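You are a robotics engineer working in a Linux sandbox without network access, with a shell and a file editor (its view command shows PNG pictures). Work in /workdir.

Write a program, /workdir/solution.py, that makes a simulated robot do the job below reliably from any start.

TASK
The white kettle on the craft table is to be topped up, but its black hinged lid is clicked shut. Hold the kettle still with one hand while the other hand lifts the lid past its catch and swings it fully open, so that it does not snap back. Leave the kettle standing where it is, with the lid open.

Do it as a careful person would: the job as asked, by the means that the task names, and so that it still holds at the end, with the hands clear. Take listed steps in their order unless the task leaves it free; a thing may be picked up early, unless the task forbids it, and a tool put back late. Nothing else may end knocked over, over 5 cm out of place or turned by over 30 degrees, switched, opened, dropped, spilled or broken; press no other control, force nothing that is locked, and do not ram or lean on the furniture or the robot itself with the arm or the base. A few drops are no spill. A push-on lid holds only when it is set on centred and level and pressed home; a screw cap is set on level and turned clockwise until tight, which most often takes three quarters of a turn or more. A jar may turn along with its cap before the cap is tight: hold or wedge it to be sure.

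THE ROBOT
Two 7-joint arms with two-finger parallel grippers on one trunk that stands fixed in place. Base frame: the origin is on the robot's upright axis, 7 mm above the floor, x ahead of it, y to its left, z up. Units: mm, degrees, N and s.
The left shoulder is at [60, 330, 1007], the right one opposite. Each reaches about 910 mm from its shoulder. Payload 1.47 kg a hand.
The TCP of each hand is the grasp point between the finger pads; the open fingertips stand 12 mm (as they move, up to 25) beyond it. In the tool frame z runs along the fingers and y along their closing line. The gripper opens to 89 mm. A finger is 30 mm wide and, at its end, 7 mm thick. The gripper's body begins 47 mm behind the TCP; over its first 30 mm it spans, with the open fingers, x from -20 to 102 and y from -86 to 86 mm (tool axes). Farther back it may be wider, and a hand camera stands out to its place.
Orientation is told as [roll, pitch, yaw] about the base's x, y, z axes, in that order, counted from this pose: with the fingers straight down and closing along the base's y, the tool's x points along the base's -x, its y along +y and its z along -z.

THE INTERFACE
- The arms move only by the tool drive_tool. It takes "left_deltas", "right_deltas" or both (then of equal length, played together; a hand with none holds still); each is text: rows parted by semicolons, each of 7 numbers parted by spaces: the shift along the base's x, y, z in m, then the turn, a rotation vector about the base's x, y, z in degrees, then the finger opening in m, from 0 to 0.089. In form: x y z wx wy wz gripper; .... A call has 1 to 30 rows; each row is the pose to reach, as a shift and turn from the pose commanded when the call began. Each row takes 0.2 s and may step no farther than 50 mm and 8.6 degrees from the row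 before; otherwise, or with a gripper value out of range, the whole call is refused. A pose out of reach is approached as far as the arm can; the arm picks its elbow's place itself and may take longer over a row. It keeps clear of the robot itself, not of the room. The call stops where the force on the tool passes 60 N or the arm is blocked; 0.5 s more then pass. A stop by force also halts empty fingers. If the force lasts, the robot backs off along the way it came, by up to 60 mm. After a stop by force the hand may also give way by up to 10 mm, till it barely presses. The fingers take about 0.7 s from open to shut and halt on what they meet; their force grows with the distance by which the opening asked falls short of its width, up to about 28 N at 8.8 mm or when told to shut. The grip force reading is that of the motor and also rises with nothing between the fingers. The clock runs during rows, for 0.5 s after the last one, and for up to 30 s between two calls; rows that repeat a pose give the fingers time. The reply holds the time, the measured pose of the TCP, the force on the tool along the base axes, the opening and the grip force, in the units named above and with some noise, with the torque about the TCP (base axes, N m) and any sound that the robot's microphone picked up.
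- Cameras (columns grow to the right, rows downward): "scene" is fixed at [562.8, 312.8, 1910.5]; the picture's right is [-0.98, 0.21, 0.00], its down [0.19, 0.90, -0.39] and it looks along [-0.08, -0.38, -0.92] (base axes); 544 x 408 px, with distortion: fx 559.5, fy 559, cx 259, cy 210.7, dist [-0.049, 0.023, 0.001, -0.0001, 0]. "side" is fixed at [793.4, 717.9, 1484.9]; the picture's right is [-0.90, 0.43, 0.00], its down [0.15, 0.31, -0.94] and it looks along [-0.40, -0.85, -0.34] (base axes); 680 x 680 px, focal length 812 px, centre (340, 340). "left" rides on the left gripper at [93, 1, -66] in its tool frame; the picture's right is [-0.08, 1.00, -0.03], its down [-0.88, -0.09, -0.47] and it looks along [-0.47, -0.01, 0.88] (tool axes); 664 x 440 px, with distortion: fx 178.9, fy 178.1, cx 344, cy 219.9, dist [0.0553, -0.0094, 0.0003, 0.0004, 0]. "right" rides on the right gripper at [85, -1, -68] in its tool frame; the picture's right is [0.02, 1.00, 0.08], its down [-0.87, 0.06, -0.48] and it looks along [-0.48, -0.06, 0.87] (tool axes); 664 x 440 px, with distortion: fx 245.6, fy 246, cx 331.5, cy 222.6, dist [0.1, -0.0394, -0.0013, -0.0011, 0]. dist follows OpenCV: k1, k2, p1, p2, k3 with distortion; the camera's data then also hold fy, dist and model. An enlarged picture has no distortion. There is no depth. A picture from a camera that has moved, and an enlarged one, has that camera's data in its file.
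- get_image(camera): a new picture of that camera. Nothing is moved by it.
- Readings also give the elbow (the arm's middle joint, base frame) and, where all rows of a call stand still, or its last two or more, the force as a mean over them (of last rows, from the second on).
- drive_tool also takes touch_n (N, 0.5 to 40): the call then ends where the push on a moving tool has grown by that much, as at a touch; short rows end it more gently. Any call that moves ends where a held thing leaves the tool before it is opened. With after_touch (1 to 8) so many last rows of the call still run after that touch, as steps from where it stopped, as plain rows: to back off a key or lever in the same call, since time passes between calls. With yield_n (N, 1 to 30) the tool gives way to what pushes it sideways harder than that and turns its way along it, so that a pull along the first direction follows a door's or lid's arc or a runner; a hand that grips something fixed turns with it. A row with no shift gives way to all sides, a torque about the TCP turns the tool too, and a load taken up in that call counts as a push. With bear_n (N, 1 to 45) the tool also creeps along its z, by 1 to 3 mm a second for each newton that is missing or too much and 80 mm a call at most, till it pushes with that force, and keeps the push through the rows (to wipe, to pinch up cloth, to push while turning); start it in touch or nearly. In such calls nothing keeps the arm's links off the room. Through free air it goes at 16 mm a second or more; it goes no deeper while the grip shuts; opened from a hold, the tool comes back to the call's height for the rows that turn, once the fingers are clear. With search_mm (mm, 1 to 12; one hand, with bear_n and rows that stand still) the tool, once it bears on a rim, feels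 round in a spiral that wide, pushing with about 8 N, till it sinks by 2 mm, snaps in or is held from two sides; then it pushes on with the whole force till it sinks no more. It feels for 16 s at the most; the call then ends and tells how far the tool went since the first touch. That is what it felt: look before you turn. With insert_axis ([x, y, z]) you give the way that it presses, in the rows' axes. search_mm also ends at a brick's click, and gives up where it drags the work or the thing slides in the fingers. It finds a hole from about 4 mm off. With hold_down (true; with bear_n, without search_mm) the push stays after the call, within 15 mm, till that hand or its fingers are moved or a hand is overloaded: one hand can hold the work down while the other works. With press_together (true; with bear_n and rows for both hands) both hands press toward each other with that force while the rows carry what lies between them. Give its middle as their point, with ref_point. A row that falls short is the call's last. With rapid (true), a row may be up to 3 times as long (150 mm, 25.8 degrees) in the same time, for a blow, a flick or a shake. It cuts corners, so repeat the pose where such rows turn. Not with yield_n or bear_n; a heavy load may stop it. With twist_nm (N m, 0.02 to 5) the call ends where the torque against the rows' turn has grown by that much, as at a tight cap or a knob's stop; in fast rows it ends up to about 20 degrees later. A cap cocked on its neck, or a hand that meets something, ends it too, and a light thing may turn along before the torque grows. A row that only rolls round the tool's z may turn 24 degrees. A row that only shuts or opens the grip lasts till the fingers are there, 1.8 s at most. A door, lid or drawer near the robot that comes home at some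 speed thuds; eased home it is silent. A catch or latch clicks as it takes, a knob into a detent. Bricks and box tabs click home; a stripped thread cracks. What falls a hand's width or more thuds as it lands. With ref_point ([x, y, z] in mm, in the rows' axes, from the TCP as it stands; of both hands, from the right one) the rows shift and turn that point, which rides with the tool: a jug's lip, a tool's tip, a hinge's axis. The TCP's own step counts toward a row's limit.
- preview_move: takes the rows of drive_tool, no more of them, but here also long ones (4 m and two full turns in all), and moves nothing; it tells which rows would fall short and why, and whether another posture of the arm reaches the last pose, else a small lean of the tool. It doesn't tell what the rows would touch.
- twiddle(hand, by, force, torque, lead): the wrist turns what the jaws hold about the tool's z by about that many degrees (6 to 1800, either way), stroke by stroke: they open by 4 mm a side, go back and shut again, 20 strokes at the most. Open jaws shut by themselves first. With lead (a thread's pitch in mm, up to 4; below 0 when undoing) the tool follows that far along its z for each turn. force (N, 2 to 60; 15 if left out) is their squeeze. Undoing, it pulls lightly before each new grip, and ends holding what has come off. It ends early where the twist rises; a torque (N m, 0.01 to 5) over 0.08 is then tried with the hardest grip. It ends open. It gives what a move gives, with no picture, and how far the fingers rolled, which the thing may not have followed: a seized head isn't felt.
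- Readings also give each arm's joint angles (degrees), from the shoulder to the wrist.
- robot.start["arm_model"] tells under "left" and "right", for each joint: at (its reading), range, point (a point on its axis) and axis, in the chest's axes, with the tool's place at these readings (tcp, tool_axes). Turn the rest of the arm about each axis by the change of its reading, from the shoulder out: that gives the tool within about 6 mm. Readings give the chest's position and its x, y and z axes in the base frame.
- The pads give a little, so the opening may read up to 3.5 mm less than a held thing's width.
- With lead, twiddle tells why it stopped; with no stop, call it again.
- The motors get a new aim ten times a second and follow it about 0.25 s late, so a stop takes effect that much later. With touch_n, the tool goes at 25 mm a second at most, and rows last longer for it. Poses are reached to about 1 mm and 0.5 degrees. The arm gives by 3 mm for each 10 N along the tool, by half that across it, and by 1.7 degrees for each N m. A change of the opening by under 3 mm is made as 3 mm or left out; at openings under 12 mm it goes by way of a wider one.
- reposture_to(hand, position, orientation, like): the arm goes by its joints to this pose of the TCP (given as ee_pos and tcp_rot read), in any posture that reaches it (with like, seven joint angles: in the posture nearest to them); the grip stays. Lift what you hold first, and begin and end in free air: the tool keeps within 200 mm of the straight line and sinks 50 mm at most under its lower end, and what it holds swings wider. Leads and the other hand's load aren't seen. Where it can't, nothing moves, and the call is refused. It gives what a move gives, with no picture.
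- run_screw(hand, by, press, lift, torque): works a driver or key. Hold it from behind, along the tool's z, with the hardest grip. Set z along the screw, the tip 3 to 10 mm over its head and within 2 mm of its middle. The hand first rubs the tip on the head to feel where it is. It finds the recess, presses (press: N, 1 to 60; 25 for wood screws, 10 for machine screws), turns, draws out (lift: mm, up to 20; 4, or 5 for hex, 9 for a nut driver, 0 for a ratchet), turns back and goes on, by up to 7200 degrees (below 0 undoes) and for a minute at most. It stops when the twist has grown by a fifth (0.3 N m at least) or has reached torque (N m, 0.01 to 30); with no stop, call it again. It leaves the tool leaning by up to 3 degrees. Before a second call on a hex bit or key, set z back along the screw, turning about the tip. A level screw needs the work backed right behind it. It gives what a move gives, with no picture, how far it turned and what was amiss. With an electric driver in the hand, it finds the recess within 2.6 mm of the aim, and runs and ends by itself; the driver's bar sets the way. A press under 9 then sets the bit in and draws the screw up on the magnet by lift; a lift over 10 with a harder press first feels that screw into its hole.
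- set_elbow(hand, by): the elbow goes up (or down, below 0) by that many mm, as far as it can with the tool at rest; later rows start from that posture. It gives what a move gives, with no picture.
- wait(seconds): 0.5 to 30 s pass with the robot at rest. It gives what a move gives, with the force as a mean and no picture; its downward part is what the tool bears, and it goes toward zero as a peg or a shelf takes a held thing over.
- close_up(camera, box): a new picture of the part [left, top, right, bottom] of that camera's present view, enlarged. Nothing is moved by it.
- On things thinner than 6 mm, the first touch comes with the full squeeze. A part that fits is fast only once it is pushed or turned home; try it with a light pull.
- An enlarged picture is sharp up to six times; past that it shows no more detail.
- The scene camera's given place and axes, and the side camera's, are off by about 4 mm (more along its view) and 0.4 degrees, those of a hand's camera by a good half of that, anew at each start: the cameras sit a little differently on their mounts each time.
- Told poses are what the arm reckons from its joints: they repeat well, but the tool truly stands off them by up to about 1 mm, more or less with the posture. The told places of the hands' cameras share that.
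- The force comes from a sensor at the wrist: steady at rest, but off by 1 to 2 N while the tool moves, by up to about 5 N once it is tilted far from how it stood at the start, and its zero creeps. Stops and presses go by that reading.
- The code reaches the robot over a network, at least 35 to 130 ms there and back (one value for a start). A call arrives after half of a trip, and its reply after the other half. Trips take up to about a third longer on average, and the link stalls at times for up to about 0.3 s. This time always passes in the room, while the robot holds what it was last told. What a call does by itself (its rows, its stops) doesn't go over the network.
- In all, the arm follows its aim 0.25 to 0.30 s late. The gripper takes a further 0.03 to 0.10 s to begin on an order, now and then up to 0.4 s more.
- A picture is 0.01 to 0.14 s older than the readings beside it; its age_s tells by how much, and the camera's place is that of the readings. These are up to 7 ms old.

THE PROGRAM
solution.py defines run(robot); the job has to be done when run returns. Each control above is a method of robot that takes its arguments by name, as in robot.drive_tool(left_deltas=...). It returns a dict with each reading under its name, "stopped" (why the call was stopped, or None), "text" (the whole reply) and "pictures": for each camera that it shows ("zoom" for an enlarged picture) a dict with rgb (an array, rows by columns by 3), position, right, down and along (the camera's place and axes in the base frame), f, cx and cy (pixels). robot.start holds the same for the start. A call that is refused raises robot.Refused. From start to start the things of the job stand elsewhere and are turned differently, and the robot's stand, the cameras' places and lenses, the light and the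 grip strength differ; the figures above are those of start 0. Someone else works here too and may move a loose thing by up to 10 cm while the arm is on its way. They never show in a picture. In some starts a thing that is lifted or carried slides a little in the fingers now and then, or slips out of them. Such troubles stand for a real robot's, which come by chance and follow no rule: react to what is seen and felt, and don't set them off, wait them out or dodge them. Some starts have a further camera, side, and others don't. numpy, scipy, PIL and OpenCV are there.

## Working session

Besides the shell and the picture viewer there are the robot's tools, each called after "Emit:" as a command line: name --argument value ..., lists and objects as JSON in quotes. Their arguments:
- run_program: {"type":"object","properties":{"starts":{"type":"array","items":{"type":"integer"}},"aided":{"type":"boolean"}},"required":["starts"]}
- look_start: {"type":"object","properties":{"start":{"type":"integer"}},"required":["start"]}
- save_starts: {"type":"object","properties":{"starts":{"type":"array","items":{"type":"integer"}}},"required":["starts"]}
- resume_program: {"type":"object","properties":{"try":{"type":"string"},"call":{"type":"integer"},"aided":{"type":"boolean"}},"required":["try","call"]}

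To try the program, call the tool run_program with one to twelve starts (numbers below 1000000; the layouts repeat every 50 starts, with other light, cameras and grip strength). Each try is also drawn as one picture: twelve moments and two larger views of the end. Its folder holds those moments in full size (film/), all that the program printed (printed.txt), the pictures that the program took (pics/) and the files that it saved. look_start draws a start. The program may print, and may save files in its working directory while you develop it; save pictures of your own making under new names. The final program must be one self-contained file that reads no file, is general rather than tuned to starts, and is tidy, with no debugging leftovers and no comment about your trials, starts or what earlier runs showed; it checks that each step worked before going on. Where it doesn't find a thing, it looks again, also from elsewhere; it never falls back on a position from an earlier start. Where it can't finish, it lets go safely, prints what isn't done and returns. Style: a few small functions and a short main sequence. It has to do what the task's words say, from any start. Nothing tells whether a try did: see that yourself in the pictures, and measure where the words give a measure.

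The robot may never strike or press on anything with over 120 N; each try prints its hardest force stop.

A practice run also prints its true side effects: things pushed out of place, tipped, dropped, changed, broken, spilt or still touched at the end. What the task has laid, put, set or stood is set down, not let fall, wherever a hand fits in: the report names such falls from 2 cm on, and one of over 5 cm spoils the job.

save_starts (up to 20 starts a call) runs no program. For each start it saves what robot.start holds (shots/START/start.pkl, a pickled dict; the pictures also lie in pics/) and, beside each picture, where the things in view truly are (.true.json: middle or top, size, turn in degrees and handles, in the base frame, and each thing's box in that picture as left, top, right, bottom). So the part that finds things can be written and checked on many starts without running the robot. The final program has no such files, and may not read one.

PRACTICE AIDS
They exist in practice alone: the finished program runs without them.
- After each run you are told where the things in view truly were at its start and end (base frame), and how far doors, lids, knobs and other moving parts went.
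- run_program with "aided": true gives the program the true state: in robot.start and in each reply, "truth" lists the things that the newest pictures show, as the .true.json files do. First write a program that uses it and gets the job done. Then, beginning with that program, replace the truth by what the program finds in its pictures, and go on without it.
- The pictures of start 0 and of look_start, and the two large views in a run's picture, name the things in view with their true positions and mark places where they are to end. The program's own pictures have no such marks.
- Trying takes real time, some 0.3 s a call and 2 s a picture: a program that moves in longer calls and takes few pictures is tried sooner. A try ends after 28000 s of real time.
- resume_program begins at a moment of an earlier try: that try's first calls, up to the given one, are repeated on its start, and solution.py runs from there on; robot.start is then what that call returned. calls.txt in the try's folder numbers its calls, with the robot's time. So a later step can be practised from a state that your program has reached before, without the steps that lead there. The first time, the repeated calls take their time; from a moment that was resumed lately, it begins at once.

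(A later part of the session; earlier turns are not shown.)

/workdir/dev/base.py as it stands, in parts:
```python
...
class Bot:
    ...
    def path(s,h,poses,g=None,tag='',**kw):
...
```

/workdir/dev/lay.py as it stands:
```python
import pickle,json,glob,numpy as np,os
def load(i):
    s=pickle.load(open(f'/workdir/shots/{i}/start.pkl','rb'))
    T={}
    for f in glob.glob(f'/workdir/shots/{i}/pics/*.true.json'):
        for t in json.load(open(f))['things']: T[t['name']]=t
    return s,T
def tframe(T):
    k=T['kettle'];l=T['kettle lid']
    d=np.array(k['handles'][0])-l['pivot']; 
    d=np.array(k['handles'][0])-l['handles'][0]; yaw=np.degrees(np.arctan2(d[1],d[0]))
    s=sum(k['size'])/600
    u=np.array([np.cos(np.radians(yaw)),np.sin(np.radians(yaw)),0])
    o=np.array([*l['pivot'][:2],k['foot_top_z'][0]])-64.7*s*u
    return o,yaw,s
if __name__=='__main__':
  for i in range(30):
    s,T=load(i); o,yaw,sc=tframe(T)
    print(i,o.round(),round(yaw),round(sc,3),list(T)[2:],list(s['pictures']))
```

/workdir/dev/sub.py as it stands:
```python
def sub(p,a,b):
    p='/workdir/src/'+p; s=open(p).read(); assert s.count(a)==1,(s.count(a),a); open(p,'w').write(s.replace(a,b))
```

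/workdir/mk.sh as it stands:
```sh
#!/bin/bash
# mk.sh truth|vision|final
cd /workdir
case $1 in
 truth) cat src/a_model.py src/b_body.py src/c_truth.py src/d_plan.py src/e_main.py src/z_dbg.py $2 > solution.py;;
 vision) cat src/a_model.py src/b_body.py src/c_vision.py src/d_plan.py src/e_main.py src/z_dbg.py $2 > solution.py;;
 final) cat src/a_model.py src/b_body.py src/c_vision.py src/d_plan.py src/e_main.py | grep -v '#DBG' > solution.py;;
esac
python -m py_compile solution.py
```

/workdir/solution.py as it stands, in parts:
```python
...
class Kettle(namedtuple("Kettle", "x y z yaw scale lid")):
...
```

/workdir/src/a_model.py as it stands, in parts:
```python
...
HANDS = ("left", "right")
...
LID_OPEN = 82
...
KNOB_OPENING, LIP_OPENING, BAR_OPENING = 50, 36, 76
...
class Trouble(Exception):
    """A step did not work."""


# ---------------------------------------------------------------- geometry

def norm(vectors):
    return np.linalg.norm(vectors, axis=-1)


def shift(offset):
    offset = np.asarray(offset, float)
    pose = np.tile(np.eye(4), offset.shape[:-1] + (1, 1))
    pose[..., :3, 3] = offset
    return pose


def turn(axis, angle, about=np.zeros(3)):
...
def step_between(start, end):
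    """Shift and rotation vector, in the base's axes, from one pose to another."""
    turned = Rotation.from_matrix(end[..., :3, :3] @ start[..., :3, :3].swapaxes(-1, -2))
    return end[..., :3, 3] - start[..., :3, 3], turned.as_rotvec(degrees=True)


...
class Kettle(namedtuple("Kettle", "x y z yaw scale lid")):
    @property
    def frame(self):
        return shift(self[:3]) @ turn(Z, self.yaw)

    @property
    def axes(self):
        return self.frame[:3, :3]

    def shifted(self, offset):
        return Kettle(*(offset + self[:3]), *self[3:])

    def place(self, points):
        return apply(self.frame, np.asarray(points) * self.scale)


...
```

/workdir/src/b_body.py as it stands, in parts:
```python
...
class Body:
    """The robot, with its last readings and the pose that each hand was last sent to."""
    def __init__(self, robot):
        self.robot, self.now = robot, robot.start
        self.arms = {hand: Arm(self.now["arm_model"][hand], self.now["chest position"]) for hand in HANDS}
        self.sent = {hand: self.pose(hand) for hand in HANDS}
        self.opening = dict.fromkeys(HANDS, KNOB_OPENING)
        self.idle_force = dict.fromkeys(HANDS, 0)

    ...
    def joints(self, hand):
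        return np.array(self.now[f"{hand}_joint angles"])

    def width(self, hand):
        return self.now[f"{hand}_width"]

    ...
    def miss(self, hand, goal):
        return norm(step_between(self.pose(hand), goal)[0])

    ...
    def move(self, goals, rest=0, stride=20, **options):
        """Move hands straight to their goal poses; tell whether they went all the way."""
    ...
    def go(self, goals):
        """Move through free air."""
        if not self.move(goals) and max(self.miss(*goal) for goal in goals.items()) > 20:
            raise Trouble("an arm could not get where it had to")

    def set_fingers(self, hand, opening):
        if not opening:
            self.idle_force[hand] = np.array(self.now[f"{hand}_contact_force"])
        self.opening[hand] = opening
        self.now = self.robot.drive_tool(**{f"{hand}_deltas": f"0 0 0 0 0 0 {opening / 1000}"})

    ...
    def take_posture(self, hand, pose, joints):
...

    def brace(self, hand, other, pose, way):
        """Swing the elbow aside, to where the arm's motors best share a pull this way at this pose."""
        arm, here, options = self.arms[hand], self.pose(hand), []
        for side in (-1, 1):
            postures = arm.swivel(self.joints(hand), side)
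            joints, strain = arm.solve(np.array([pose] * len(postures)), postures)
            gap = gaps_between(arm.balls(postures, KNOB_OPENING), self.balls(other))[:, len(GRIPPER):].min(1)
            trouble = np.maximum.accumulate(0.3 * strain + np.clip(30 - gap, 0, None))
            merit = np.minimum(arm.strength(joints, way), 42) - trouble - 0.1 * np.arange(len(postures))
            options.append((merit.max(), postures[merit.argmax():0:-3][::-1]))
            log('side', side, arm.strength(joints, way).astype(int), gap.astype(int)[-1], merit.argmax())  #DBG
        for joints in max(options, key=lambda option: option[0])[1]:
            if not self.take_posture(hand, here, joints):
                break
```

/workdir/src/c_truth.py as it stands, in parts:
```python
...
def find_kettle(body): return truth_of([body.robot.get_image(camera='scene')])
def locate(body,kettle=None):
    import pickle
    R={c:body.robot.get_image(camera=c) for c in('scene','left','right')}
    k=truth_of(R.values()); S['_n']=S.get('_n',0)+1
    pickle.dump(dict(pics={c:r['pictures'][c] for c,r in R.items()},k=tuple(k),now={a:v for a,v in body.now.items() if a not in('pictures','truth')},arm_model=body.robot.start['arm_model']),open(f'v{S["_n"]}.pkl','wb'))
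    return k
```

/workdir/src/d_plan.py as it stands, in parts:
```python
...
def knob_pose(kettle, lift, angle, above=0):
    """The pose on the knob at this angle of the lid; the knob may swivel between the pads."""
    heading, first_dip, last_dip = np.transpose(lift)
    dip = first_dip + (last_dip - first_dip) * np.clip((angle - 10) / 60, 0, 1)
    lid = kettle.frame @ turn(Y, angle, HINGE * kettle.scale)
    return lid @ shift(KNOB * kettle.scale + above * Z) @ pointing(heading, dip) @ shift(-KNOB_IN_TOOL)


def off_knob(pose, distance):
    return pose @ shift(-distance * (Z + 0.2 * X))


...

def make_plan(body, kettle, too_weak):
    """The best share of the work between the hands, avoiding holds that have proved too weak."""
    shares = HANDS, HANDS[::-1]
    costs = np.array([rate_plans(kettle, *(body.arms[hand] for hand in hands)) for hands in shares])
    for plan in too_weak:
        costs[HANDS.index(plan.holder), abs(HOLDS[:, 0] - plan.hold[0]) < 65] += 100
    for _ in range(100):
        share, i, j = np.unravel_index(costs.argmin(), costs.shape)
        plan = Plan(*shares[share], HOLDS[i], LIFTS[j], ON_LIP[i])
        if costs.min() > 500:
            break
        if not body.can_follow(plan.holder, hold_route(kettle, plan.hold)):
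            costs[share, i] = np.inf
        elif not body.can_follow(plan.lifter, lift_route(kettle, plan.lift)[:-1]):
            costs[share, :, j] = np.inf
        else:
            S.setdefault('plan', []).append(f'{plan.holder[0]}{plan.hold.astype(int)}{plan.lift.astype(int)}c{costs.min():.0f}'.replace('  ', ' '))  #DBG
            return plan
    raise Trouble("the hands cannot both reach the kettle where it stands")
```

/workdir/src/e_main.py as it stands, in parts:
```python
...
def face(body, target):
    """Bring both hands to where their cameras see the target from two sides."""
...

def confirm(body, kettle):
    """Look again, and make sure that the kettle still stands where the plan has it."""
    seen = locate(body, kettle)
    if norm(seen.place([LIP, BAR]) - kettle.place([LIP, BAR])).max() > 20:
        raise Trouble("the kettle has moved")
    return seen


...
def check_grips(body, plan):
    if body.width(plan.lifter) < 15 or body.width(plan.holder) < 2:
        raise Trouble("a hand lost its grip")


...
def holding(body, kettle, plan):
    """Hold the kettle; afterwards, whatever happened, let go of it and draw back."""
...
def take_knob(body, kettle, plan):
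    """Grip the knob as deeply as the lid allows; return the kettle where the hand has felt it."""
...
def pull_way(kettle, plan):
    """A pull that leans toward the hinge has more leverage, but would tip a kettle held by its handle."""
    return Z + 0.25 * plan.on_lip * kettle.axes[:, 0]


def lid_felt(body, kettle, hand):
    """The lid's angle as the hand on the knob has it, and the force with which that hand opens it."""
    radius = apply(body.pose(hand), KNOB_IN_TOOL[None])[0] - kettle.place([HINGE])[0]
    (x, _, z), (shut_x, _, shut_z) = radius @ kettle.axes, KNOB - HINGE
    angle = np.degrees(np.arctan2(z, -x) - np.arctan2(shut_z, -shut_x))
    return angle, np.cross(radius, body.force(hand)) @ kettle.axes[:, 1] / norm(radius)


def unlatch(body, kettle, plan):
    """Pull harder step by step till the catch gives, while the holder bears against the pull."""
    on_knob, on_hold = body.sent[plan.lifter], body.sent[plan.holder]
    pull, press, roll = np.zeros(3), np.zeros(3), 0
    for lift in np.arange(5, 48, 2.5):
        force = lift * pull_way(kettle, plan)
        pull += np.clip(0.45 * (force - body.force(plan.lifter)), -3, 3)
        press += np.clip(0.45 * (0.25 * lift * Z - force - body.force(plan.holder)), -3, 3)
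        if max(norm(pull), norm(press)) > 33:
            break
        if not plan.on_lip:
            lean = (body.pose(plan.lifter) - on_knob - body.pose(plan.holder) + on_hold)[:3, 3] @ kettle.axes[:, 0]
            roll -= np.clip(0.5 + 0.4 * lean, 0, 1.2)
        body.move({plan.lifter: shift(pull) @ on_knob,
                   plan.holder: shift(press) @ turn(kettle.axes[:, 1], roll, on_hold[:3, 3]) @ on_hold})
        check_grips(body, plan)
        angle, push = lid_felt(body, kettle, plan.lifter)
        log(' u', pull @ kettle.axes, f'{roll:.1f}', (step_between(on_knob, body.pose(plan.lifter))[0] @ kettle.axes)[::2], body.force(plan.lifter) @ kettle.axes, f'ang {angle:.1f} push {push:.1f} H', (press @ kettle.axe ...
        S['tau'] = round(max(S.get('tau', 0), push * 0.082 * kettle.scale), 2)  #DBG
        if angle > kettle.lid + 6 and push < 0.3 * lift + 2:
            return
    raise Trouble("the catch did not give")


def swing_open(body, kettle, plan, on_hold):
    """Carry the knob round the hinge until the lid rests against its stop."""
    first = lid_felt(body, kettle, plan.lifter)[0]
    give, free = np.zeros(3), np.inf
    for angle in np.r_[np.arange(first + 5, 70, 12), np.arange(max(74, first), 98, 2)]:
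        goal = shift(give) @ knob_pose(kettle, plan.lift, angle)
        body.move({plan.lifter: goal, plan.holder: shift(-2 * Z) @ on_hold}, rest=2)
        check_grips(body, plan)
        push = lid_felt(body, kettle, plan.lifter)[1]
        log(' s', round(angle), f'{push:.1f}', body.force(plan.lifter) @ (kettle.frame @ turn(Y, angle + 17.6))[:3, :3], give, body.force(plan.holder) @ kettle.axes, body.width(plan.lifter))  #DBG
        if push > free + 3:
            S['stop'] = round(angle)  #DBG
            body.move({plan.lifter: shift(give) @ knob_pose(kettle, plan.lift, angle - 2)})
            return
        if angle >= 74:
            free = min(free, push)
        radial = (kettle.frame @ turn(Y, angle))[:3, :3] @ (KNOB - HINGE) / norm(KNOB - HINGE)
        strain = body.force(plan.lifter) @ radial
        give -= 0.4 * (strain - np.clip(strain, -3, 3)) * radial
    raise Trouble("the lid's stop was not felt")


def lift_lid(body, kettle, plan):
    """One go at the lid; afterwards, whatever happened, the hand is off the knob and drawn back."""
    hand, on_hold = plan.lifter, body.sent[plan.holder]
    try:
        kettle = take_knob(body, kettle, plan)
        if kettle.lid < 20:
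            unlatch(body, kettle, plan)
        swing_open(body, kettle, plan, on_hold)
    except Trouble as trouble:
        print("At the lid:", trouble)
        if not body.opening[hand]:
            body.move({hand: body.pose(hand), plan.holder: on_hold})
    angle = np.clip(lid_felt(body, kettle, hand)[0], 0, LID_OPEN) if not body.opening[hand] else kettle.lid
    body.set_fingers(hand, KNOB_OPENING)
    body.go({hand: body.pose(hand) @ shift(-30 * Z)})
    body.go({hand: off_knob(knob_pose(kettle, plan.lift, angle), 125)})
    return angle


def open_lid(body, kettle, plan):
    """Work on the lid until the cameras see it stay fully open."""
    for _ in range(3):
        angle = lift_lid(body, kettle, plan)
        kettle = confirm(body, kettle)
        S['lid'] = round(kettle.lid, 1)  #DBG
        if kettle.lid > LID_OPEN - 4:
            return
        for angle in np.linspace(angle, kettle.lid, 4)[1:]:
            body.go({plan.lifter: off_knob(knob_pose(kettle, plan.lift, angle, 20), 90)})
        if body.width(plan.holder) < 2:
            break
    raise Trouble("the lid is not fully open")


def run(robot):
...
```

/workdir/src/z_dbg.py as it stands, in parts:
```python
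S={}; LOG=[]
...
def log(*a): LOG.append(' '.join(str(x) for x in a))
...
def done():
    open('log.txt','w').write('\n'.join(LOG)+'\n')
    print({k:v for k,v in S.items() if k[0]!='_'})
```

```bash
cd /workdir && python - <<'E'
import sys; sys.path.insert(0,'dev')
from sub import sub
sub('a_model.py','''    """A step did not work."""
''','''    """A step did not work."""


class Moved(Trouble):
    """The kettle is no longer where it was seen."""


class Slipped(Trouble):
    """The knob has left the fingers."""
''')
sub('e_main.py','''raise Trouble("the kettle has moved")''','''raise Moved("the kettle has moved")''')
sub('e_main.py','''    if body.width(plan.lifter) < 15 or body.width(plan.holder) < 2:
        raise Trouble("a hand lost its grip")
''','''    if body.width(plan.holder) < 2:
        raise Trouble("the holding hand lost the kettle")
    if body.width(plan.lifter) < 15:
        raise Slipped("the knob slipped out of the fingers")
''')
s=open('src/e_main.py').read()
a=s.index('def unlatch'); b=s.index('def swing_open')
s=s[:a]+'''def unlatch(body, kettle, plan):
    """Pull harder step by step till the catch gives, while the holder bears against the pull."""
    on_knob, on_hold = body.sent[plan.lifter], body.sent[plan.holder]
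    pull, press, roll, lean = np.zeros(3), np.zeros(3), 0, 0
    for lift in np.arange(5, 48, 2.5):
        force = lift * pull_way(kettle, plan) - 2 * max(lean - 5, 0) * kettle.axes[:, 0]
        pull += np.clip(0.45 * (force - body.force(plan.lifter)), -3, 3)
        press += np.clip(0.45 * (0.25 * lift * Z - force - body.force(plan.holder)), -3, 3)
        roll -= 0 if plan.on_lip else np.clip(0.5 + 0.4 * lean, 0, 1.2)
        if max(norm(pull), norm(press)) > 33:
            break
        body.move({plan.lifter: shift(pull) @ on_knob,
                   plan.holder: shift(press) @ turn(kettle.axes[:, 1], roll, on_hold[:3, 3]) @ on_hold})
        check_grips(body, plan)
        angle, push = lid_felt(body, kettle, plan.lifter)
        lean = (body.pose(plan.lifter) - on_knob - body.pose(plan.holder) + on_hold)[:3, 3] @ kettle.axes[:, 0]
        log(' u', pull @ kettle.axes, f'{roll:.1f}', (step_between(on_knob, body.pose(plan.lifter))[0] @ kettle.axes)[::2], body.force(plan.lifter) @ kettle.axes, f'ang {angle:.1f} push {push:.1f} H', (press @ kettle.axes)[::2], (step_between(on_hold, body.pose(plan.holder))[0] @ kettle.axes)[::2], body.force(plan.holder) @ kettle.axes, body.width(plan.lifter), body.width(plan.holder))  #DBG
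        S['tau'] = round(max(S.get('tau', 0), push * 0.082 * kettle.scale), 2)  #DBG
        if body.miss(plan.holder, on_hold) > 12:
            break
        if angle > kettle.lid + 6 and push < 0.15 * lift + 2.5:
            return
        if angle > kettle.lid + 8.5:  # The knob rises under load, so it is the whole kettle that tips.
            break
    body.move({plan.lifter: on_knob, plan.holder: on_hold}, stride=4)
    raise Trouble("the catch did not give with this hold")


'''+s[b:]
a=s.index('def lift_lid')
s=s[:a]+'''def leave_knob(body, kettle, plan):
    """Let go of the knob and draw back; return the lid's angle at which that was."""
    hand, angle = plan.lifter, kettle.lid
    if not body.opening[hand]:
        angle = np.clip(lid_felt(body, kettle, hand)[0], 0, LID_OPEN)
        body.set_fingers(hand, KNOB_OPENING)
    body.go({hand: body.pose(hand) @ shift(-30 * Z)})
    body.move({hand: off_knob(knob_pose(kettle, plan.lift, angle), 125)})
    return angle


def open_lid(body, kettle, plan):
    """Work on the lid until the cameras see it stay fully open with the hand off it."""
    on_hold = body.sent[plan.holder]
    for _ in range(3):
        try:
            felt = take_knob(body, kettle, plan)
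            if kettle.lid < 20:
                unlatch(body, felt, plan)
            swing_open(body, felt, plan, on_hold)
        except Slipped as slip:
            print("Trying again:", slip)
        finally:
            body.move({plan.holder: on_hold})
            left_at = leave_knob(body, kettle, plan)
        kettle = confirm(body, kettle)
        S['lid'] = round(kettle.lid, 1)  #DBG
        if kettle.is_open:
            return kettle
        for angle in np.linspace(left_at, kettle.lid, 4)[1:]:
            body.go({plan.lifter: off_knob(knob_pose(kettle, plan.lift, angle, 20), 90)})
    raise Trouble("the lid is not fully open")


def run(robot):
    body, failed = Body(robot), []
    for attempt in range(5):
        plan = None
        try:
            if attempt:
                body.go_home()
            kettle = survey(body)
            if not kettle.is_open:
                plan = make_plan(body, kettle, failed)
                with holding(body, kettle, plan) as kettle:
                    kettle = open_lid(body, kettle, plan)
            if locate(body, kettle).is_open:
                print("The kettle stands with its lid fully open.")
                done()  #DBG
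                return
        except (Trouble, robot.Refused) as trouble:
            print("This attempt failed:", trouble)
            if plan and not isinstance(trouble, Moved):
                failed.append(plan)
    print("Not done: the kettle's lid was not seen to be fully open.")
    done()  #DBG
'''
s=s.replace('''def confirm(''','''def survey(body):
    face(body, find_kettle(body).place([150 * Z])[0])
    return locate(body)


def confirm(''')
open('src/e_main.py','w').write(s)
sub('a_model.py','''    def shifted(''','''    @property
    def is_open(self):
        return self.lid > LID_OPEN - 4

    def shifted(''')
sub('d_plan.py','''def make_plan(body, kettle, too_weak):
    """The best share of the work between the hands, avoiding holds that have proved too weak."""''','''def make_plan(body, kettle, failed):
    """The best share of the work between the hands, avoiding holds like those of failed plans."""''')
sub('d_plan.py','for plan in too_weak:','for plan in failed:')
sub('b_body.py','''    def brace(''','''    def go_home(self):
        """Raise the hands well above the kettle, then take them back to where they began."""
        self.move({hand: shift(max(0, pose[2, 3] + 30 - self.pose(hand)[2, 3]) * Z) @ self.pose(hand)
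                   for hand, (pose, _) in self.home.items()})
        for hand in [hand for hand in HANDS if not self.take_posture(hand, *self.home[hand])]:
            if not self.take_posture(hand, *self.home[hand]):
                self.go({hand: self.home[hand][0]})

    def brace(''')
sub('b_body.py','''        self.opening = dict''','''        self.home = {hand: (self.pose(hand), self.joints(hand)) for hand in HANDS}
        self.opening = dict''')
E
./mk.sh truth && echo ok
```

```text
ok
```

Emit:
run_program --starts '[29,6,0,2,5,12,17,18,20,22,24,28]' --aided true

```text
start 29: the program ran to its end; ended at 75 s after 63 calls; force stops 0; side effects: none; picture: runs/030_start29/film.png
truly, at the start (base frame, mm): kettle middle [639.0, -49.0, 977.0], turned 90.0 degrees; kettle lid middle [638.0, -78.0, 1081.0], turned to -0.0 degrees (shut 0.0, open 82.0)
truly, at the end (base frame, mm): kettle middle [639.0, -46.0, 977.0], turned 90.0 degrees; kettle lid middle [638.0, -23.0, 1140.0], turned to 82.0 degrees (shut 0.0, open 82.0); kettle switch middle [738.0, -20.0, 899.0], turned to 0.0 degrees (shut 0.0, open 14.0); wide flat glue brush middle [821.0, 84.0, 883.0], turned -10.0 degrees
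truly, parts that move: kettle lid turns from 0 (shut) to 82 (open) degrees: -0 at the start, -0 to 82 on the way, 82 at the end; kettle switch turns from 0 (shut) to 14 (open) degrees: -0 at the start, -0 to -0 on the way, 0 at the end
The kettle stands with its lid fully open.
{'pv': 2, 'plan': ['r[265 20 36][180 35 80]c17'], 'w': [44.1, 24.3], 'touch': -4.4, 'str': 39, 'tau': 1.96, 'stop': 84, 'lid': 81.9}

start 6: the program ran to its end; ended at 72 s after 64 calls; force stops 0; side effects: none; picture: runs/030_start6/film.png
truly, at the start (base frame, mm): kettle middle [616.0, -127.0, 892.0], turned -127.0 degrees; kettle lid middle [632.0, -107.0, 985.0], turned to -0.0 degrees (shut 0.0, open 82.0); kettle switch middle [532.0, -91.0, 822.0], turned to -0.0 degrees (shut 0.0, open 14.0)
truly, at the end (base frame, mm): kettle middle [615.0, -127.0, 892.0], turned -126.0 degrees; kettle lid middle [603.0, -144.0, 1038.0], turned to 81.9 degrees (shut 0.0, open 82.0); kettle switch middle [530.0, -92.0, 822.0], turned to 0.0 degrees (shut 0.0, open 14.0); dark blue felt squeegee middle [837.0, -410.0, 804.0], turned -132.0 degrees; round paint brush middle [872.0, -329.0, 809.0], turned -21.0 degrees; wide flat glue brush middle [863.0, -90.0, 808.0], turned 23.0 degrees; steel teaspoon middle [958.0, -342.0, 868.0], turned -121.0 degrees; white tea mug middle [982.0, -332.0, 856.0], turned -107.0 degrees; paint stir stick middle [948.0, -257.0, 804.0], turned -105.0 degrees
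truly, parts that move: kettle lid turns from 0 (shut) to 82 (open) degrees: -0 at the start, -0 to 82 on the way, 81.9 at the end; kettle switch turns from 0 (shut) to 14 (open) degrees: -0 at the start, -0 to -0 on the way, 0 at the end
The kettle stands with its lid fully open.
{'pv': 2, 'plan': ['r[245 35 36][75 20 20]c0'], 'w': [41.6, 21.6], '!!': 1, 'touch': -3.5, 'str': 38, 'tau': 2.14, 'stop': 82, 'lid': 81.8}

start 0: the program ran to its end; ended at 63 s after 55 calls; force stops 0; side effects: none; picture: runs/030_start0/film.png
truly, at the start (base frame, mm): kettle middle [618.0, 120.0, 998.0], turned 6.0 degrees; kettle lid middle [589.0, 118.0, 1104.0], turned to -0.0 degrees (shut 0.0, open 82.0)
truly, at the end (base frame, mm): kettle middle [617.0, 121.0, 998.0], turned 7.0 degrees; kettle lid middle [640.0, 124.0, 1165.0], turned to 81.7 degrees (shut 0.0, open 82.0); wide flat glue brush middle [833.0, 229.0, 902.0], turned 6.0 degrees; kettle switch middle [654.0, 23.0, 919.0], turned to 0.0 degrees (shut 0.0, open 14.0)
truly, parts that move: kettle lid turns from 0 (shut) to 82 (open) degrees: -0 at the start, -0 to 82 on the way, 81.7 at the end; kettle switch turns from 0 (shut) to 14 (open) degrees: -0 at the start, -0 to -0 on the way, 0 at the end
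The kettle stands with its lid fully open.
{'pv': 2, 'plan': ['r[-20 30 -90][255 20 20]c60'], 'w': [12.4, 24.8], 'touch': -4.5, 'str': 40, 'tau': 0.7, 'stop': 82, 'lid': 82.0}

start 2: the program ran to its end; ended at 74 s after 59 calls; force stops 0; side effects: none; picture: runs/030_start2/film.png
truly, at the start (base frame, mm): kettle middle [747.0, -199.0, 1006.0], turned -86.0 degrees; kettle lid middle [745.0, -170.0, 1112.0], turned to -0.0 degrees (shut 0.0, open 82.0)
truly, at the end (base frame, mm): kettle middle [747.0, -199.0, 1006.0], turned -86.0 degrees; kettle lid middle [749.0, -222.0, 1172.0], turned to 81.9 degrees (shut 0.0, open 82.0); kettle switch middle [648.0, -231.0, 927.0], turned to 0.0 degrees (shut 0.0, open 14.0); dark blue felt squeegee middle [876.0, -364.0, 906.0], turned -141.0 degrees; wide flat glue brush middle [875.0, 37.0, 910.0], turned 46.0 degrees; round paint brush middle [945.0, -288.0, 911.0], turned -23.0 degrees; heat tool switch middle [980.0, -588.0, 963.0], slid to 0.0 (shut 0.0, open 9.0); craft heat tool middle [957.0, -585.0, 931.0], turned 174.0 degrees; paint stir stick middle [1011.0, -211.0, 906.0], turned -61.0 degrees; steel teaspoon middle [1070.0, -313.0, 979.0], turned -110.0 degrees; white tea mug middle [1094.0, -296.0, 966.0], turned -96.0 degrees
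truly, parts that move: kettle lid turns from 0 (shut) to 82 (open) degrees: -0 at the start, -0 to 82 on the way, 81.9 at the end; kettle switch turns from 0 (shut) to 14 (open) degrees: 0 at the start, 0 to 0 on the way, 0 at the end; heat tool switch slides from 0 (shut) to 9 (open) mm: 0 at the start, 0 to 0 on the way, 0 at the end
The kettle stands with its lid fully open.
{'pv': 2, 'plan': ['l[ 20 30 -90][135 50 50]c25'], 'w': [10.9, 24.5], '!!': 1, 'touch': -1.1, 'str': 44, 'tau': 0.26, 'stop': 86, 'lid': 81.9}

start 5: the program ran to its end; ended at 69 s after 59 calls; force stops 0; side effects: none; picture: runs/030_start5/film.png
truly, at the start (base frame, mm): kettle middle [612.0, 131.0, 908.0], turned 79.0 degrees; kettle lid middle [606.0, 105.0, 1002.0], turned to -0.0 degrees (shut 0.0, open 82.0)
truly, at the end (base frame, mm): kettle middle [612.0, 131.0, 908.0], turned 79.0 degrees; kettle lid middle [615.0, 151.0, 1056.0], turned to 82.0 degrees (shut 0.0, open 82.0); kettle switch middle [705.0, 135.0, 837.0], turned to 0.0 degrees (shut 0.0, open 14.0); wide flat glue brush middle [789.0, 116.0, 822.0], turned 80.0 degrees; short speckled paper offcut middle [844.0, 515.0, 816.0], its own corners [[891.0, 494.0, 816.0], [813.0, 537.0, 816.0], [797.0, 535.0, 816.0], [887.0, 484.0, 816.0]], 100% lying open; sanding sponge middle [935.0, 475.0, 828.0]; dark blue felt squeegee middle [867.0, -209.0, 819.0], turned -102.0 degrees; thin paper offcut middle [952.0, 516.0, 816.0], its own corners [[970.0, 483.0, 816.0], [1005.0, 506.0, 817.0], [929.0, 534.0, 816.0], [874.0, 508.0, 817.0]], 100% lying open; papered cheese box lid middle [1040.0, 274.0, 830.0], turned -85.0 degrees; round paint brush middle [912.0, -142.0, 823.0], turned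 -11.0 degrees; clear glue cup middle [969.0, 3.0, 845.0], turned -91.0 degrees; curled white paper offcut middle [952.0, 565.0, 818.0], its own corners [[983.0, 475.0, 816.0], [997.0, 536.0, 816.0], [941.0, 614.0, 816.0], [871.0, 575.0, 816.0]], 100% lying open
truly, parts that move: kettle lid turns from 0 (shut) to 82 (open) degrees: -0 at the start, -0 to 82 on the way, 82 at the end; kettle switch turns from 0 (shut) to 14 (open) degrees: -0 at the start, -0 to -0 on the way, 0 at the end
The kettle stands with its lid fully open.
{'pv': 2, 'plan': ['r[20 30 90][165 65 65]c25'], 'w': [9.5, 22.1], '!!': 1, 'touch': -3.2, 'str': 43, 'tau': 1.17, 'stop': 84, 'lid': 81.8}

start 12: the program ran to its end; ended at 71 s after 60 calls; force stops 0; side effects: none; picture: runs/030_start12/film.png
truly, at the start (base frame, mm): kettle middle [638.0, 255.0, 923.0], turned 42.0 degrees; kettle lid middle [618.0, 237.0, 1021.0], turned to -0.0 degrees (shut 0.0, open 82.0)
truly, at the end (base frame, mm): kettle middle [638.0, 255.0, 923.0], turned 42.0 degrees; kettle lid middle [654.0, 270.0, 1077.0], turned to 82.0 degrees (shut 0.0, open 82.0); kettle switch middle [719.0, 202.0, 850.0], turned to 0.0 degrees (shut 0.0, open 14.0); short speckled paper offcut middle [905.0, 531.0, 829.0], its own corners [[953.0, 507.0, 829.0], [874.0, 554.0, 829.0], [857.0, 553.0, 829.0], [948.0, 498.0, 829.0]], 100% lying open; wide flat glue brush middle [847.0, 152.0, 835.0], turned 65.0 degrees
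truly, parts that move: kettle lid turns from 0 (shut) to 82 (open) degrees: -0 at the start, -0 to 82 on the way, 82 at the end; kettle switch turns from 0 (shut) to 14 (open) degrees: -0 at the start, -0 to -0 on the way, 0 at the end
The kettle stands with its lid fully open.
{'pv': 2, 'plan': ['r[20 30 90][255 20 20]c48'], 'w': [10.8, 22.8], '!!': 1, 'touch': -3.8, 'str': 41, 'tau': 0.38, 'stop': 82, 'lid': 81.8}

start 17: the program ran to its end; ended at 80 s after 63 calls; force stops 0; side effects: none; picture: runs/030_start17/film.png
truly, at the start (base frame, mm): kettle middle [581.0, -20.0, 887.0], turned 94.0 degrees; kettle lid middle [582.0, -46.0, 979.0], turned to -0.0 degrees (shut 0.0, open 82.0)
truly, at the end (base frame, mm): kettle middle [582.0, -18.0, 887.0], turned 94.0 degrees; kettle lid middle [580.0, 2.0, 1032.0], turned to 81.8 degrees (shut 0.0, open 82.0); kettle switch middle [669.0, 11.0, 817.0], turned to 0.0 degrees (shut 0.0, open 14.0); wide flat glue brush middle [755.0, 121.0, 802.0], turned 70.0 degrees
truly, parts that move: kettle lid turns from 0 (shut) to 82 (open) degrees: -0 at the start, -0 to 82 on the way, 81.8 at the end; kettle switch turns from 0 (shut) to 14 (open) degrees: -0 at the start, -0 to -0 on the way, 0 at the end
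The kettle stands with its lid fully open.
{'pv': 2, 'plan': ['r[245  5 36][165 65 80]c5'], 'w': [42.3, 21.7], '!!': 1, 'touch': -3.2, 'str': 43, 'tau': 0.46, 'stop': 88, 'lid': 81.9}

start 18: the program ran to its end; ended at 75 s after 68 calls; force stops 0; side effects: none; picture: runs/030_start18/film.png
truly, at the start (base frame, mm): kettle middle [598.0, 17.0, 906.0], turned 70.0 degrees; kettle lid middle [589.0, -8.0, 1002.0], turned to -0.0 degrees (shut 0.0, open 82.0)
truly, at the end (base frame, mm): kettle middle [599.0, 15.0, 906.0], turned 70.0 degrees; kettle lid middle [605.0, 35.0, 1057.0], turned to 81.7 degrees (shut 0.0, open 82.0); kettle switch middle [693.0, 5.0, 834.0], turned to 0.0 degrees (shut 0.0, open 14.0); wide flat glue brush middle [828.0, 192.0, 819.0], turned 90.0 degrees; dark blue felt squeegee middle [822.0, -239.0, 815.0], turned -89.0 degrees; round paint brush middle [887.0, -162.0, 820.0], turned -12.0 degrees; paint stir stick middle [908.0, -91.0, 814.0], turned -127.0 degrees; short speckled paper offcut middle [829.0, 507.0, 813.0], its own corners [[876.0, 485.0, 813.0], [797.0, 530.0, 813.0], [781.0, 528.0, 813.0], [871.0, 475.0, 813.0]], 100% lying open
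truly, parts that move: kettle lid turns from 0 (shut) to 82 (open) degrees: -0 at the start, -0 to 82 on the way, 81.7 at the end; kettle switch turns from 0 (shut) to 14 (open) degrees: -0 at the start, -0 to -0 on the way, 0 at the end
The kettle stands with its lid fully open.
{'pv': 3, 'plan': ['r[10 40 90][210 50 50]c24'], 'w': [14.7, 22.3], 'touch': -4.1, 'str': 41, 'tau': 1.67, 'stop': 84, 'lid': 81.9}

start 20: the program ran to its end; ended at 68 s after 57 calls; force stops 0; side effects: none; picture: runs/030_start20/film.png
truly, at the start (base frame, mm): kettle middle [675.0, 13.0, 1009.0], turned -17.0 degrees; kettle lid middle [647.0, 22.0, 1116.0], turned to -0.0 degrees (shut 0.0, open 82.0)
truly, at the end (base frame, mm): kettle middle [674.0, 13.0, 1009.0], turned -18.0 degrees; kettle lid middle [696.0, 7.0, 1177.0], turned to 81.9 degrees (shut 0.0, open 82.0); kettle switch middle [667.0, -92.0, 928.0], turned to 0.0 degrees (shut 0.0, open 14.0); round paint brush middle [986.0, -250.0, 913.0], turned -19.0 degrees; dark blue felt squeegee middle [970.0, -344.0, 908.0], turned -148.0 degrees; wide flat glue brush middle [970.0, 86.0, 911.0], turned -12.0 degrees
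truly, parts that move: kettle lid turns from 0 (shut) to 82 (open) degrees: -0 at the start, -0 to 82 on the way, 81.9 at the end; kettle switch turns from 0 (shut) to 14 (open) degrees: -0 at the start, -0 to -0 on the way, 0 at the end
The kettle stands with its lid fully open.
{'pv': 2, 'plan': ['l[20 30 90][105 20 20]c39'], 'w': [11.5, 25.2], 'touch': -3.9, 'str': 42, 'tau': 0.66, 'stop': 82, 'lid': 81.9}

start 22: the program ran to its end; ended at 76 s after 66 calls; force stops 0; side effects: none; picture: runs/030_start22/film.png
truly, at the start (base frame, mm): kettle middle [668.0, 241.0, 892.0], turned 108.0 degrees; kettle lid middle [676.0, 216.0, 987.0], turned to -0.0 degrees (shut 0.0, open 82.0)
truly, at the end (base frame, mm): kettle middle [668.0, 243.0, 892.0], turned 108.0 degrees; kettle lid middle [661.0, 262.0, 1041.0], turned to 81.8 degrees (shut 0.0, open 82.0); kettle switch middle [747.0, 292.0, 821.0], turned to 0.0 degrees (shut 0.0, open 14.0); wide flat glue brush middle [908.0, 92.0, 806.0], turned 95.0 degrees; short speckled paper offcut middle [900.0, 524.0, 801.0], its own corners [[947.0, 503.0, 801.0], [869.0, 546.0, 801.0], [852.0, 544.0, 801.0], [942.0, 493.0, 801.0]], 100% lying open; clear glue cup middle [1038.0, 72.0, 830.0], turned -59.0 degrees; round paint brush middle [968.0, -133.0, 807.0], turned -11.0 degrees; dark blue felt squeegee middle [903.0, -222.0, 803.0], turned -97.0 degrees; sanding sponge middle [991.0, 483.0, 812.0]
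truly, parts that move: kettle lid turns from 0 (shut) to 82 (open) degrees: -0 at the start, -0 to 82 on the way, 81.8 at the end; kettle switch turns from 0 (shut) to 14 (open) degrees: 0 at the start, 0 to 0 on the way, 0 at the end
The kettle stands with its lid fully open.
{'pv': 2, 'plan': ['r[-20 30 90][195 65 65]c24'], 'w': [12.4, 22.4], 'touch': -3.9, 'str': 42, 'tau': 1.58, 'stop': 86, 'lid': 81.8}

start 24: the program ran to its end; ended at 68 s after 59 calls; force stops 0; side effects: none; picture: runs/030_start24/film.png
truly, at the start (base frame, mm): kettle middle [633.0, -122.0, 1009.0], turned -69.0 degrees; kettle lid middle [623.0, -94.0, 1115.0], turned to -0.0 degrees (shut 0.0, open 82.0)
truly, at the end (base frame, mm): kettle middle [633.0, -122.0, 1009.0], turned -68.0 degrees; kettle lid middle [642.0, -143.0, 1175.0], turned to 82.0 degrees (shut 0.0, open 82.0); kettle switch middle [548.0, -183.0, 930.0], turned to 0.0 degrees (shut 0.0, open 14.0); dark blue felt squeegee middle [894.0, -392.0, 909.0], turned -104.0 degrees; round paint brush middle [925.0, -315.0, 914.0], turned -20.0 degrees; wide flat glue brush middle [868.0, 12.0, 913.0], turned 79.0 degrees
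truly, parts that move: kettle lid turns from 0 (shut) to 82 (open) degrees: -0 at the start, -0 to 82 on the way, 82 at the end; kettle switch turns from 0 (shut) to 14 (open) degrees: -0 at the start, -0 to -0 on the way, 0 at the end
The kettle stands with its lid fully open.
{'pv': 2, 'plan': ['l[10 40 90][150 50 50]c23'], 'w': [8.8, 24.7], 'touch': -4.3, 'str': 39, 'tau': 1.28, 'stop': 84, 'lid': 82.0}

start 28: the program ran to its end; ended at 73 s after 58 calls; force stops 0; side effects: none; picture: runs/030_start28/film.png
truly, at the start (base frame, mm): kettle middle [672.0, 27.0, 934.0], turned 167.0 degrees; kettle lid middle [698.0, 20.0, 1032.0], turned to -0.0 degrees (shut 0.0, open 82.0)
truly, at the end (base frame, mm): kettle middle [670.0, 25.0, 934.0], turned 167.0 degrees; kettle lid middle [649.0, 29.0, 1088.0], turned to 82.0 degrees (shut 0.0, open 82.0); kettle switch middle [668.0, 121.0, 860.0], turned to 0.0 degrees (shut 0.0, open 14.0); wide flat glue brush middle [888.0, 52.0, 845.0], turned 82.0 degrees
truly, parts that move: kettle lid turns from 0 (shut) to 82 (open) degrees: -0 at the start, -0 to 82 on the way, 82 at the end; kettle switch turns from 0 (shut) to 14 (open) degrees: 0 at the start, 0 to 0 on the way, 0 at the end
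The kettle stands with its lid fully open.
{'pv': 2, 'plan': ['l[115  5 -36][210 50 80]c9'], 'w': [44.1, 22.8], '!!': 1, 'touch': -3.3, 'str': 35, 'tau': 0.35, 'stop': 84, 'lid': 82.0}
```

```bash
cd /workdir && grep -h '!!' runs/030_start*/log.txt | cut -c1-150; cat > dev/ds.py <<'E'
import pickle,glob,numpy as np,cv2,sys,types
sys.path.insert(0,'/workdir'); sys.path.insert(0,'/workdir/dev')
def frames(pat):
    for f in sorted(glob.glob('/workdir/runs/'+pat)):
        yield f.split('runs/')[1].replace('_start',':').replace('.pkl',''),pickle.load(open(f,'rb'))
def body_of(d,Body):
    st=dict(d['now']); st['arm_model']=d['arm_model']
    return Body(types.SimpleNamespace(start=st))
def proj(p,P):
    c=(np.asarray(P)-p['position'])@np.array([p['right'],p['down'],p['along']]).T
    uv,_=cv2.projectPoints(c.reshape(-1,1,3),np.zeros(3),np.zeros(3),np.array([[p['f'],0,p['cx']],[0,p.get('fy',p['f']),p['cy']],[0,0,1.]]),np.array(p.get('dist',[0]*5),float))
    return uv.reshape(-1,2)
E
python - <<'E'
import sys; sys.path.insert(0,'dev')
from ds import *
from solution import Kettle
rows=[]
for name,d in frames('030_start29/v[1-5].pkl'):
    k=Kettle(*d['k']); row=[]
    for c,p in d['pics'].items():
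        im=cv2.resize(p['rgb'],(450,300),interpolation=cv2.INTER_AREA); row.append(im)
    rows.append(np.hstack(row))
print({a:b for a,b in p.items() if a!='rgb'})
cv2.imwrite('/tmp/a.png',np.vstack(rows)[...,::-1])
E
```

```text
  !! 40.7 {'left': (1.4, [-111, -29, 87, 122, 99, 92, -119])} stopped in row 15 (left hand): the force on the tool changed by as much as was asked; th
  !! 39.0 {'left': (1.8, [-10, 45, 64, 74, -18, 69, -57])} stopped in row 15 (left hand): the force on the tool changed by as much as was asked; the c
  !! 36.8 {'right': (3.9, [-38, 50, 84, 69, -38, 61, -19])} stopped in row 14 (right hand): the force on the tool changed by as much as was asked; the
  !! 36.1 {'right': (1.8, [-14, 42, 65, 80, -65, 49, 44])} stopped in row 15 (right hand): the force on the tool changed by as much as was asked; the 
  !! 32.6 {'left': (1.9, [52, 46, -72, 66, 65, 108, -121])} stopped in row 15 (left hand): the force on the tool changed by as much as was asked; the 
  !! 34.2 {'left': (1.8, [90, 43, -71, 106, 130, 46, -105])} stopped in row 15 (left hand): the force on the tool changed by as much as was asked; the
{'position': array([ 499.2,    8.7, 1262.7]), 'right': array([-0.2, -0.8, -0.6]), 'down': array([-0.7,  0.5, -0.5]), 'along': array([ 0.7,  0.3, -0.6]), 'f': 175.9, 'cx': 342.1, 'cy': 219.1, 'fy': 175.7, 'dist': array([ 0.1, -0. , -0. , -0. ,  0. ]), 'model': 'radial', 'age_s': 0.035}
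```

View /tmp/a.png

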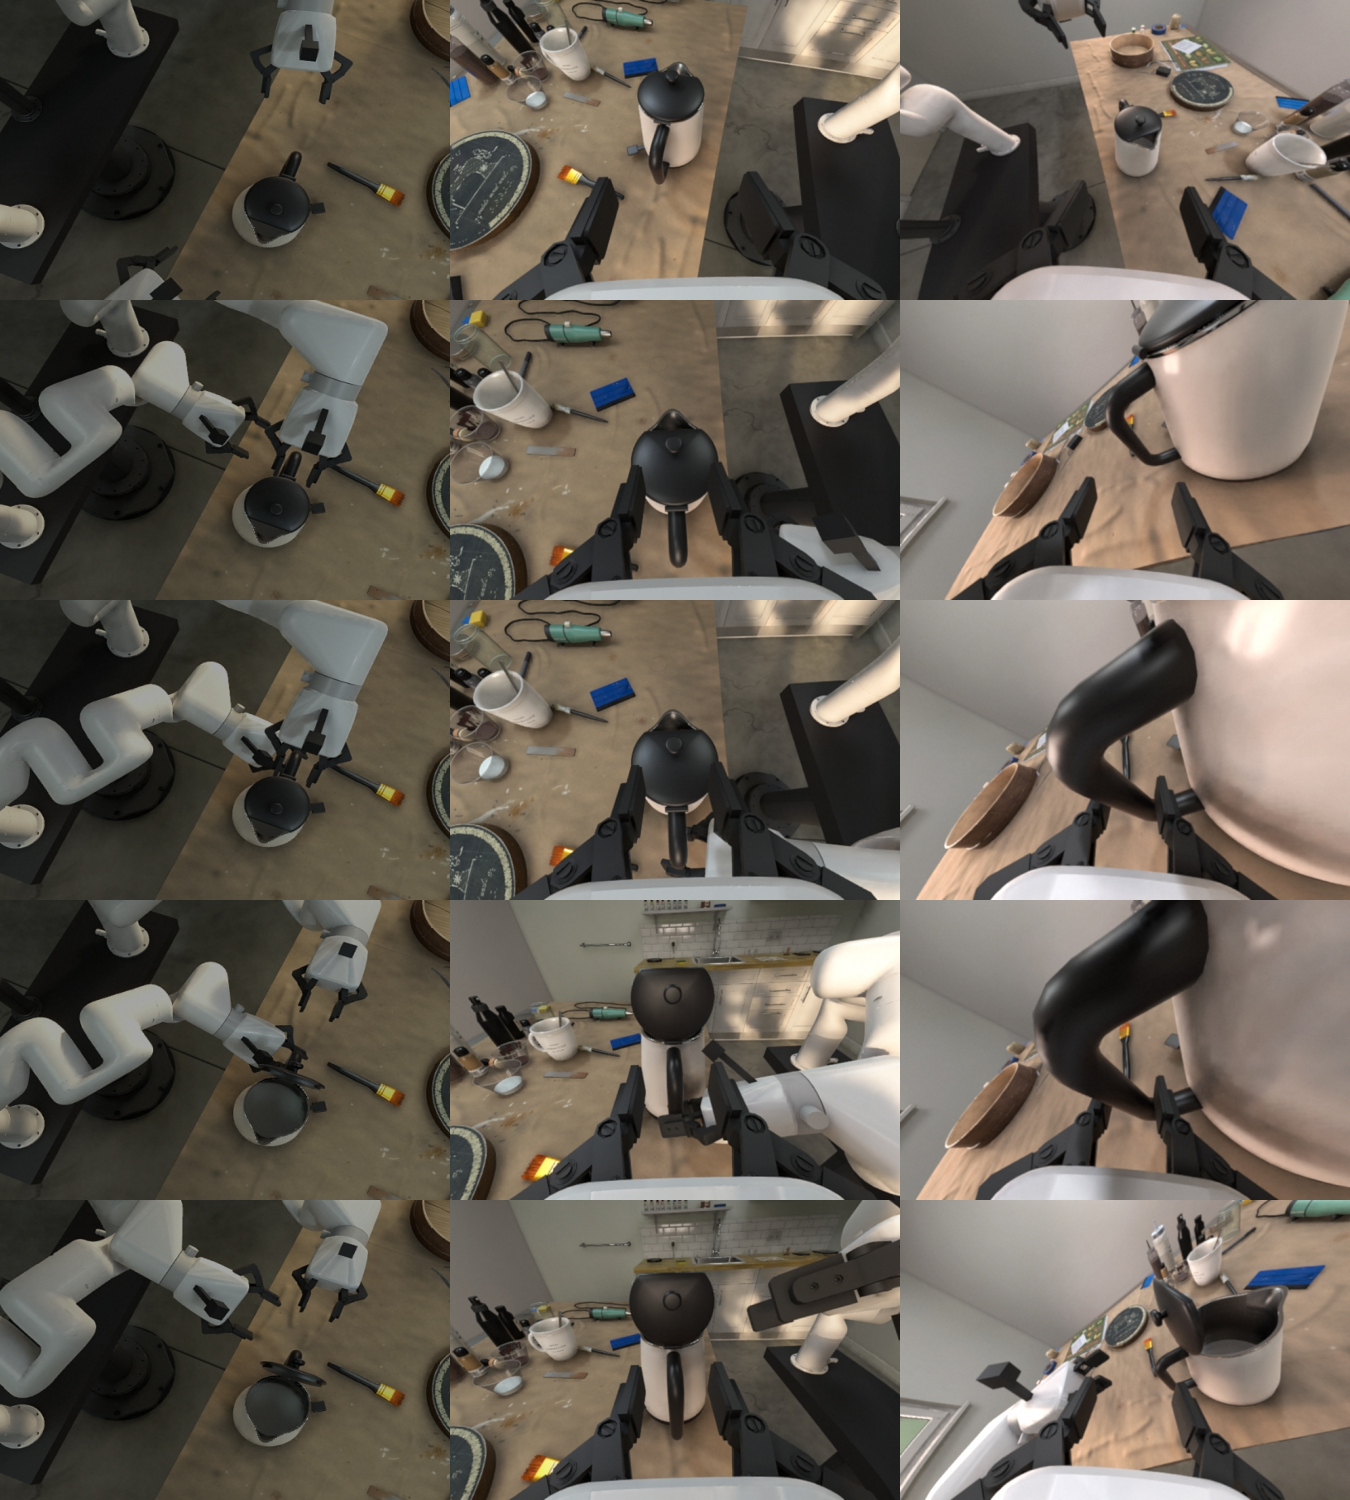

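```bash
cd /workdir && python - <<'E'
import sys; sys.path.insert(0,'dev')
from ds import *
from lay import *
rows=[]
for i in (2,12,17,23):
    s,T=load(i); o,yaw,sc=tframe(T); row=[]
    for c in('scene','left','right'):
        p=s['pictures'][c]; im=p['rgb'].copy()
        row.append(cv2.resize(im,(420,280),interpolation=cv2.INTER_AREA))
    rows.append(np.hstack(row))
cv2.imwrite('/tmp/a.png',np.vstack(rows)[...,::-1])
for i in range(30):
    s,T=load(i); o,yaw,sc=tframe(T); p=s['pictures']['scene']
    print(i,np.int_(s['left_ee_pos']),np.int_(s['right_ee_pos']),round(s['left_ee_pos'][2]-o[2]),np.int_(p['position']),proj(p,[o+[0,0,208*sc]]).astype(int)[0],p['rgb'].shape[:2],[round(s['pictures'][c]['f']) for c in('scene','left','right')]) if i%3==0 else 0
E
```

```text
0 [ 313  234 1294] [ 306  -95 1294] 398 [ 562  312 1910] [215 307] (408, 544) [560, 179, 246]
3 [ 376  103 1219] [ 326 -215 1254] 393 [ 636   -6 1918] [202 266] (408, 544) [538, 207, 210]
6 [ 385   71 1198] [ 340 -194 1252] 397 [ 620   -5 1806] [225 314] (408, 544) [532, 183, 218]
9 [ 379   95 1210] [ 270 -171 1294] 374 [ 523  -36 1930] [142 229] (408, 544) [538, 209, 259]
12 [ 295  257 1260] [ 320  -17 1204] 431 [ 734  242 1849] [273 272] (408, 544) [490, 210, 192]
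15 [ 218  234 1322] [ 317  -40 1323] 403 [ 574  359 1948] [187 353] (408, 544) [503, 192, 242]
18 [ 369  129 1244] [ 372 -119 1185] 431 [ 615  -32 1796] [265 272] (408, 544) [519, 201, 200]
21 [ 291  132 1299] [ 311  -74 1249] 479 [ 610   79 1873] [228 338] (408, 544) [554, 186, 275]
24 [ 312   69 1305] [ 279 -156 1304] 398 [ 771 -413 2238] [323 248] (408, 544) [538, 241, 193]
27 [ 264  181 1306] [ 312  -71 1254] 484 [ 563  287 1879] [230 297] (408, 544) [554, 236, 245]
```

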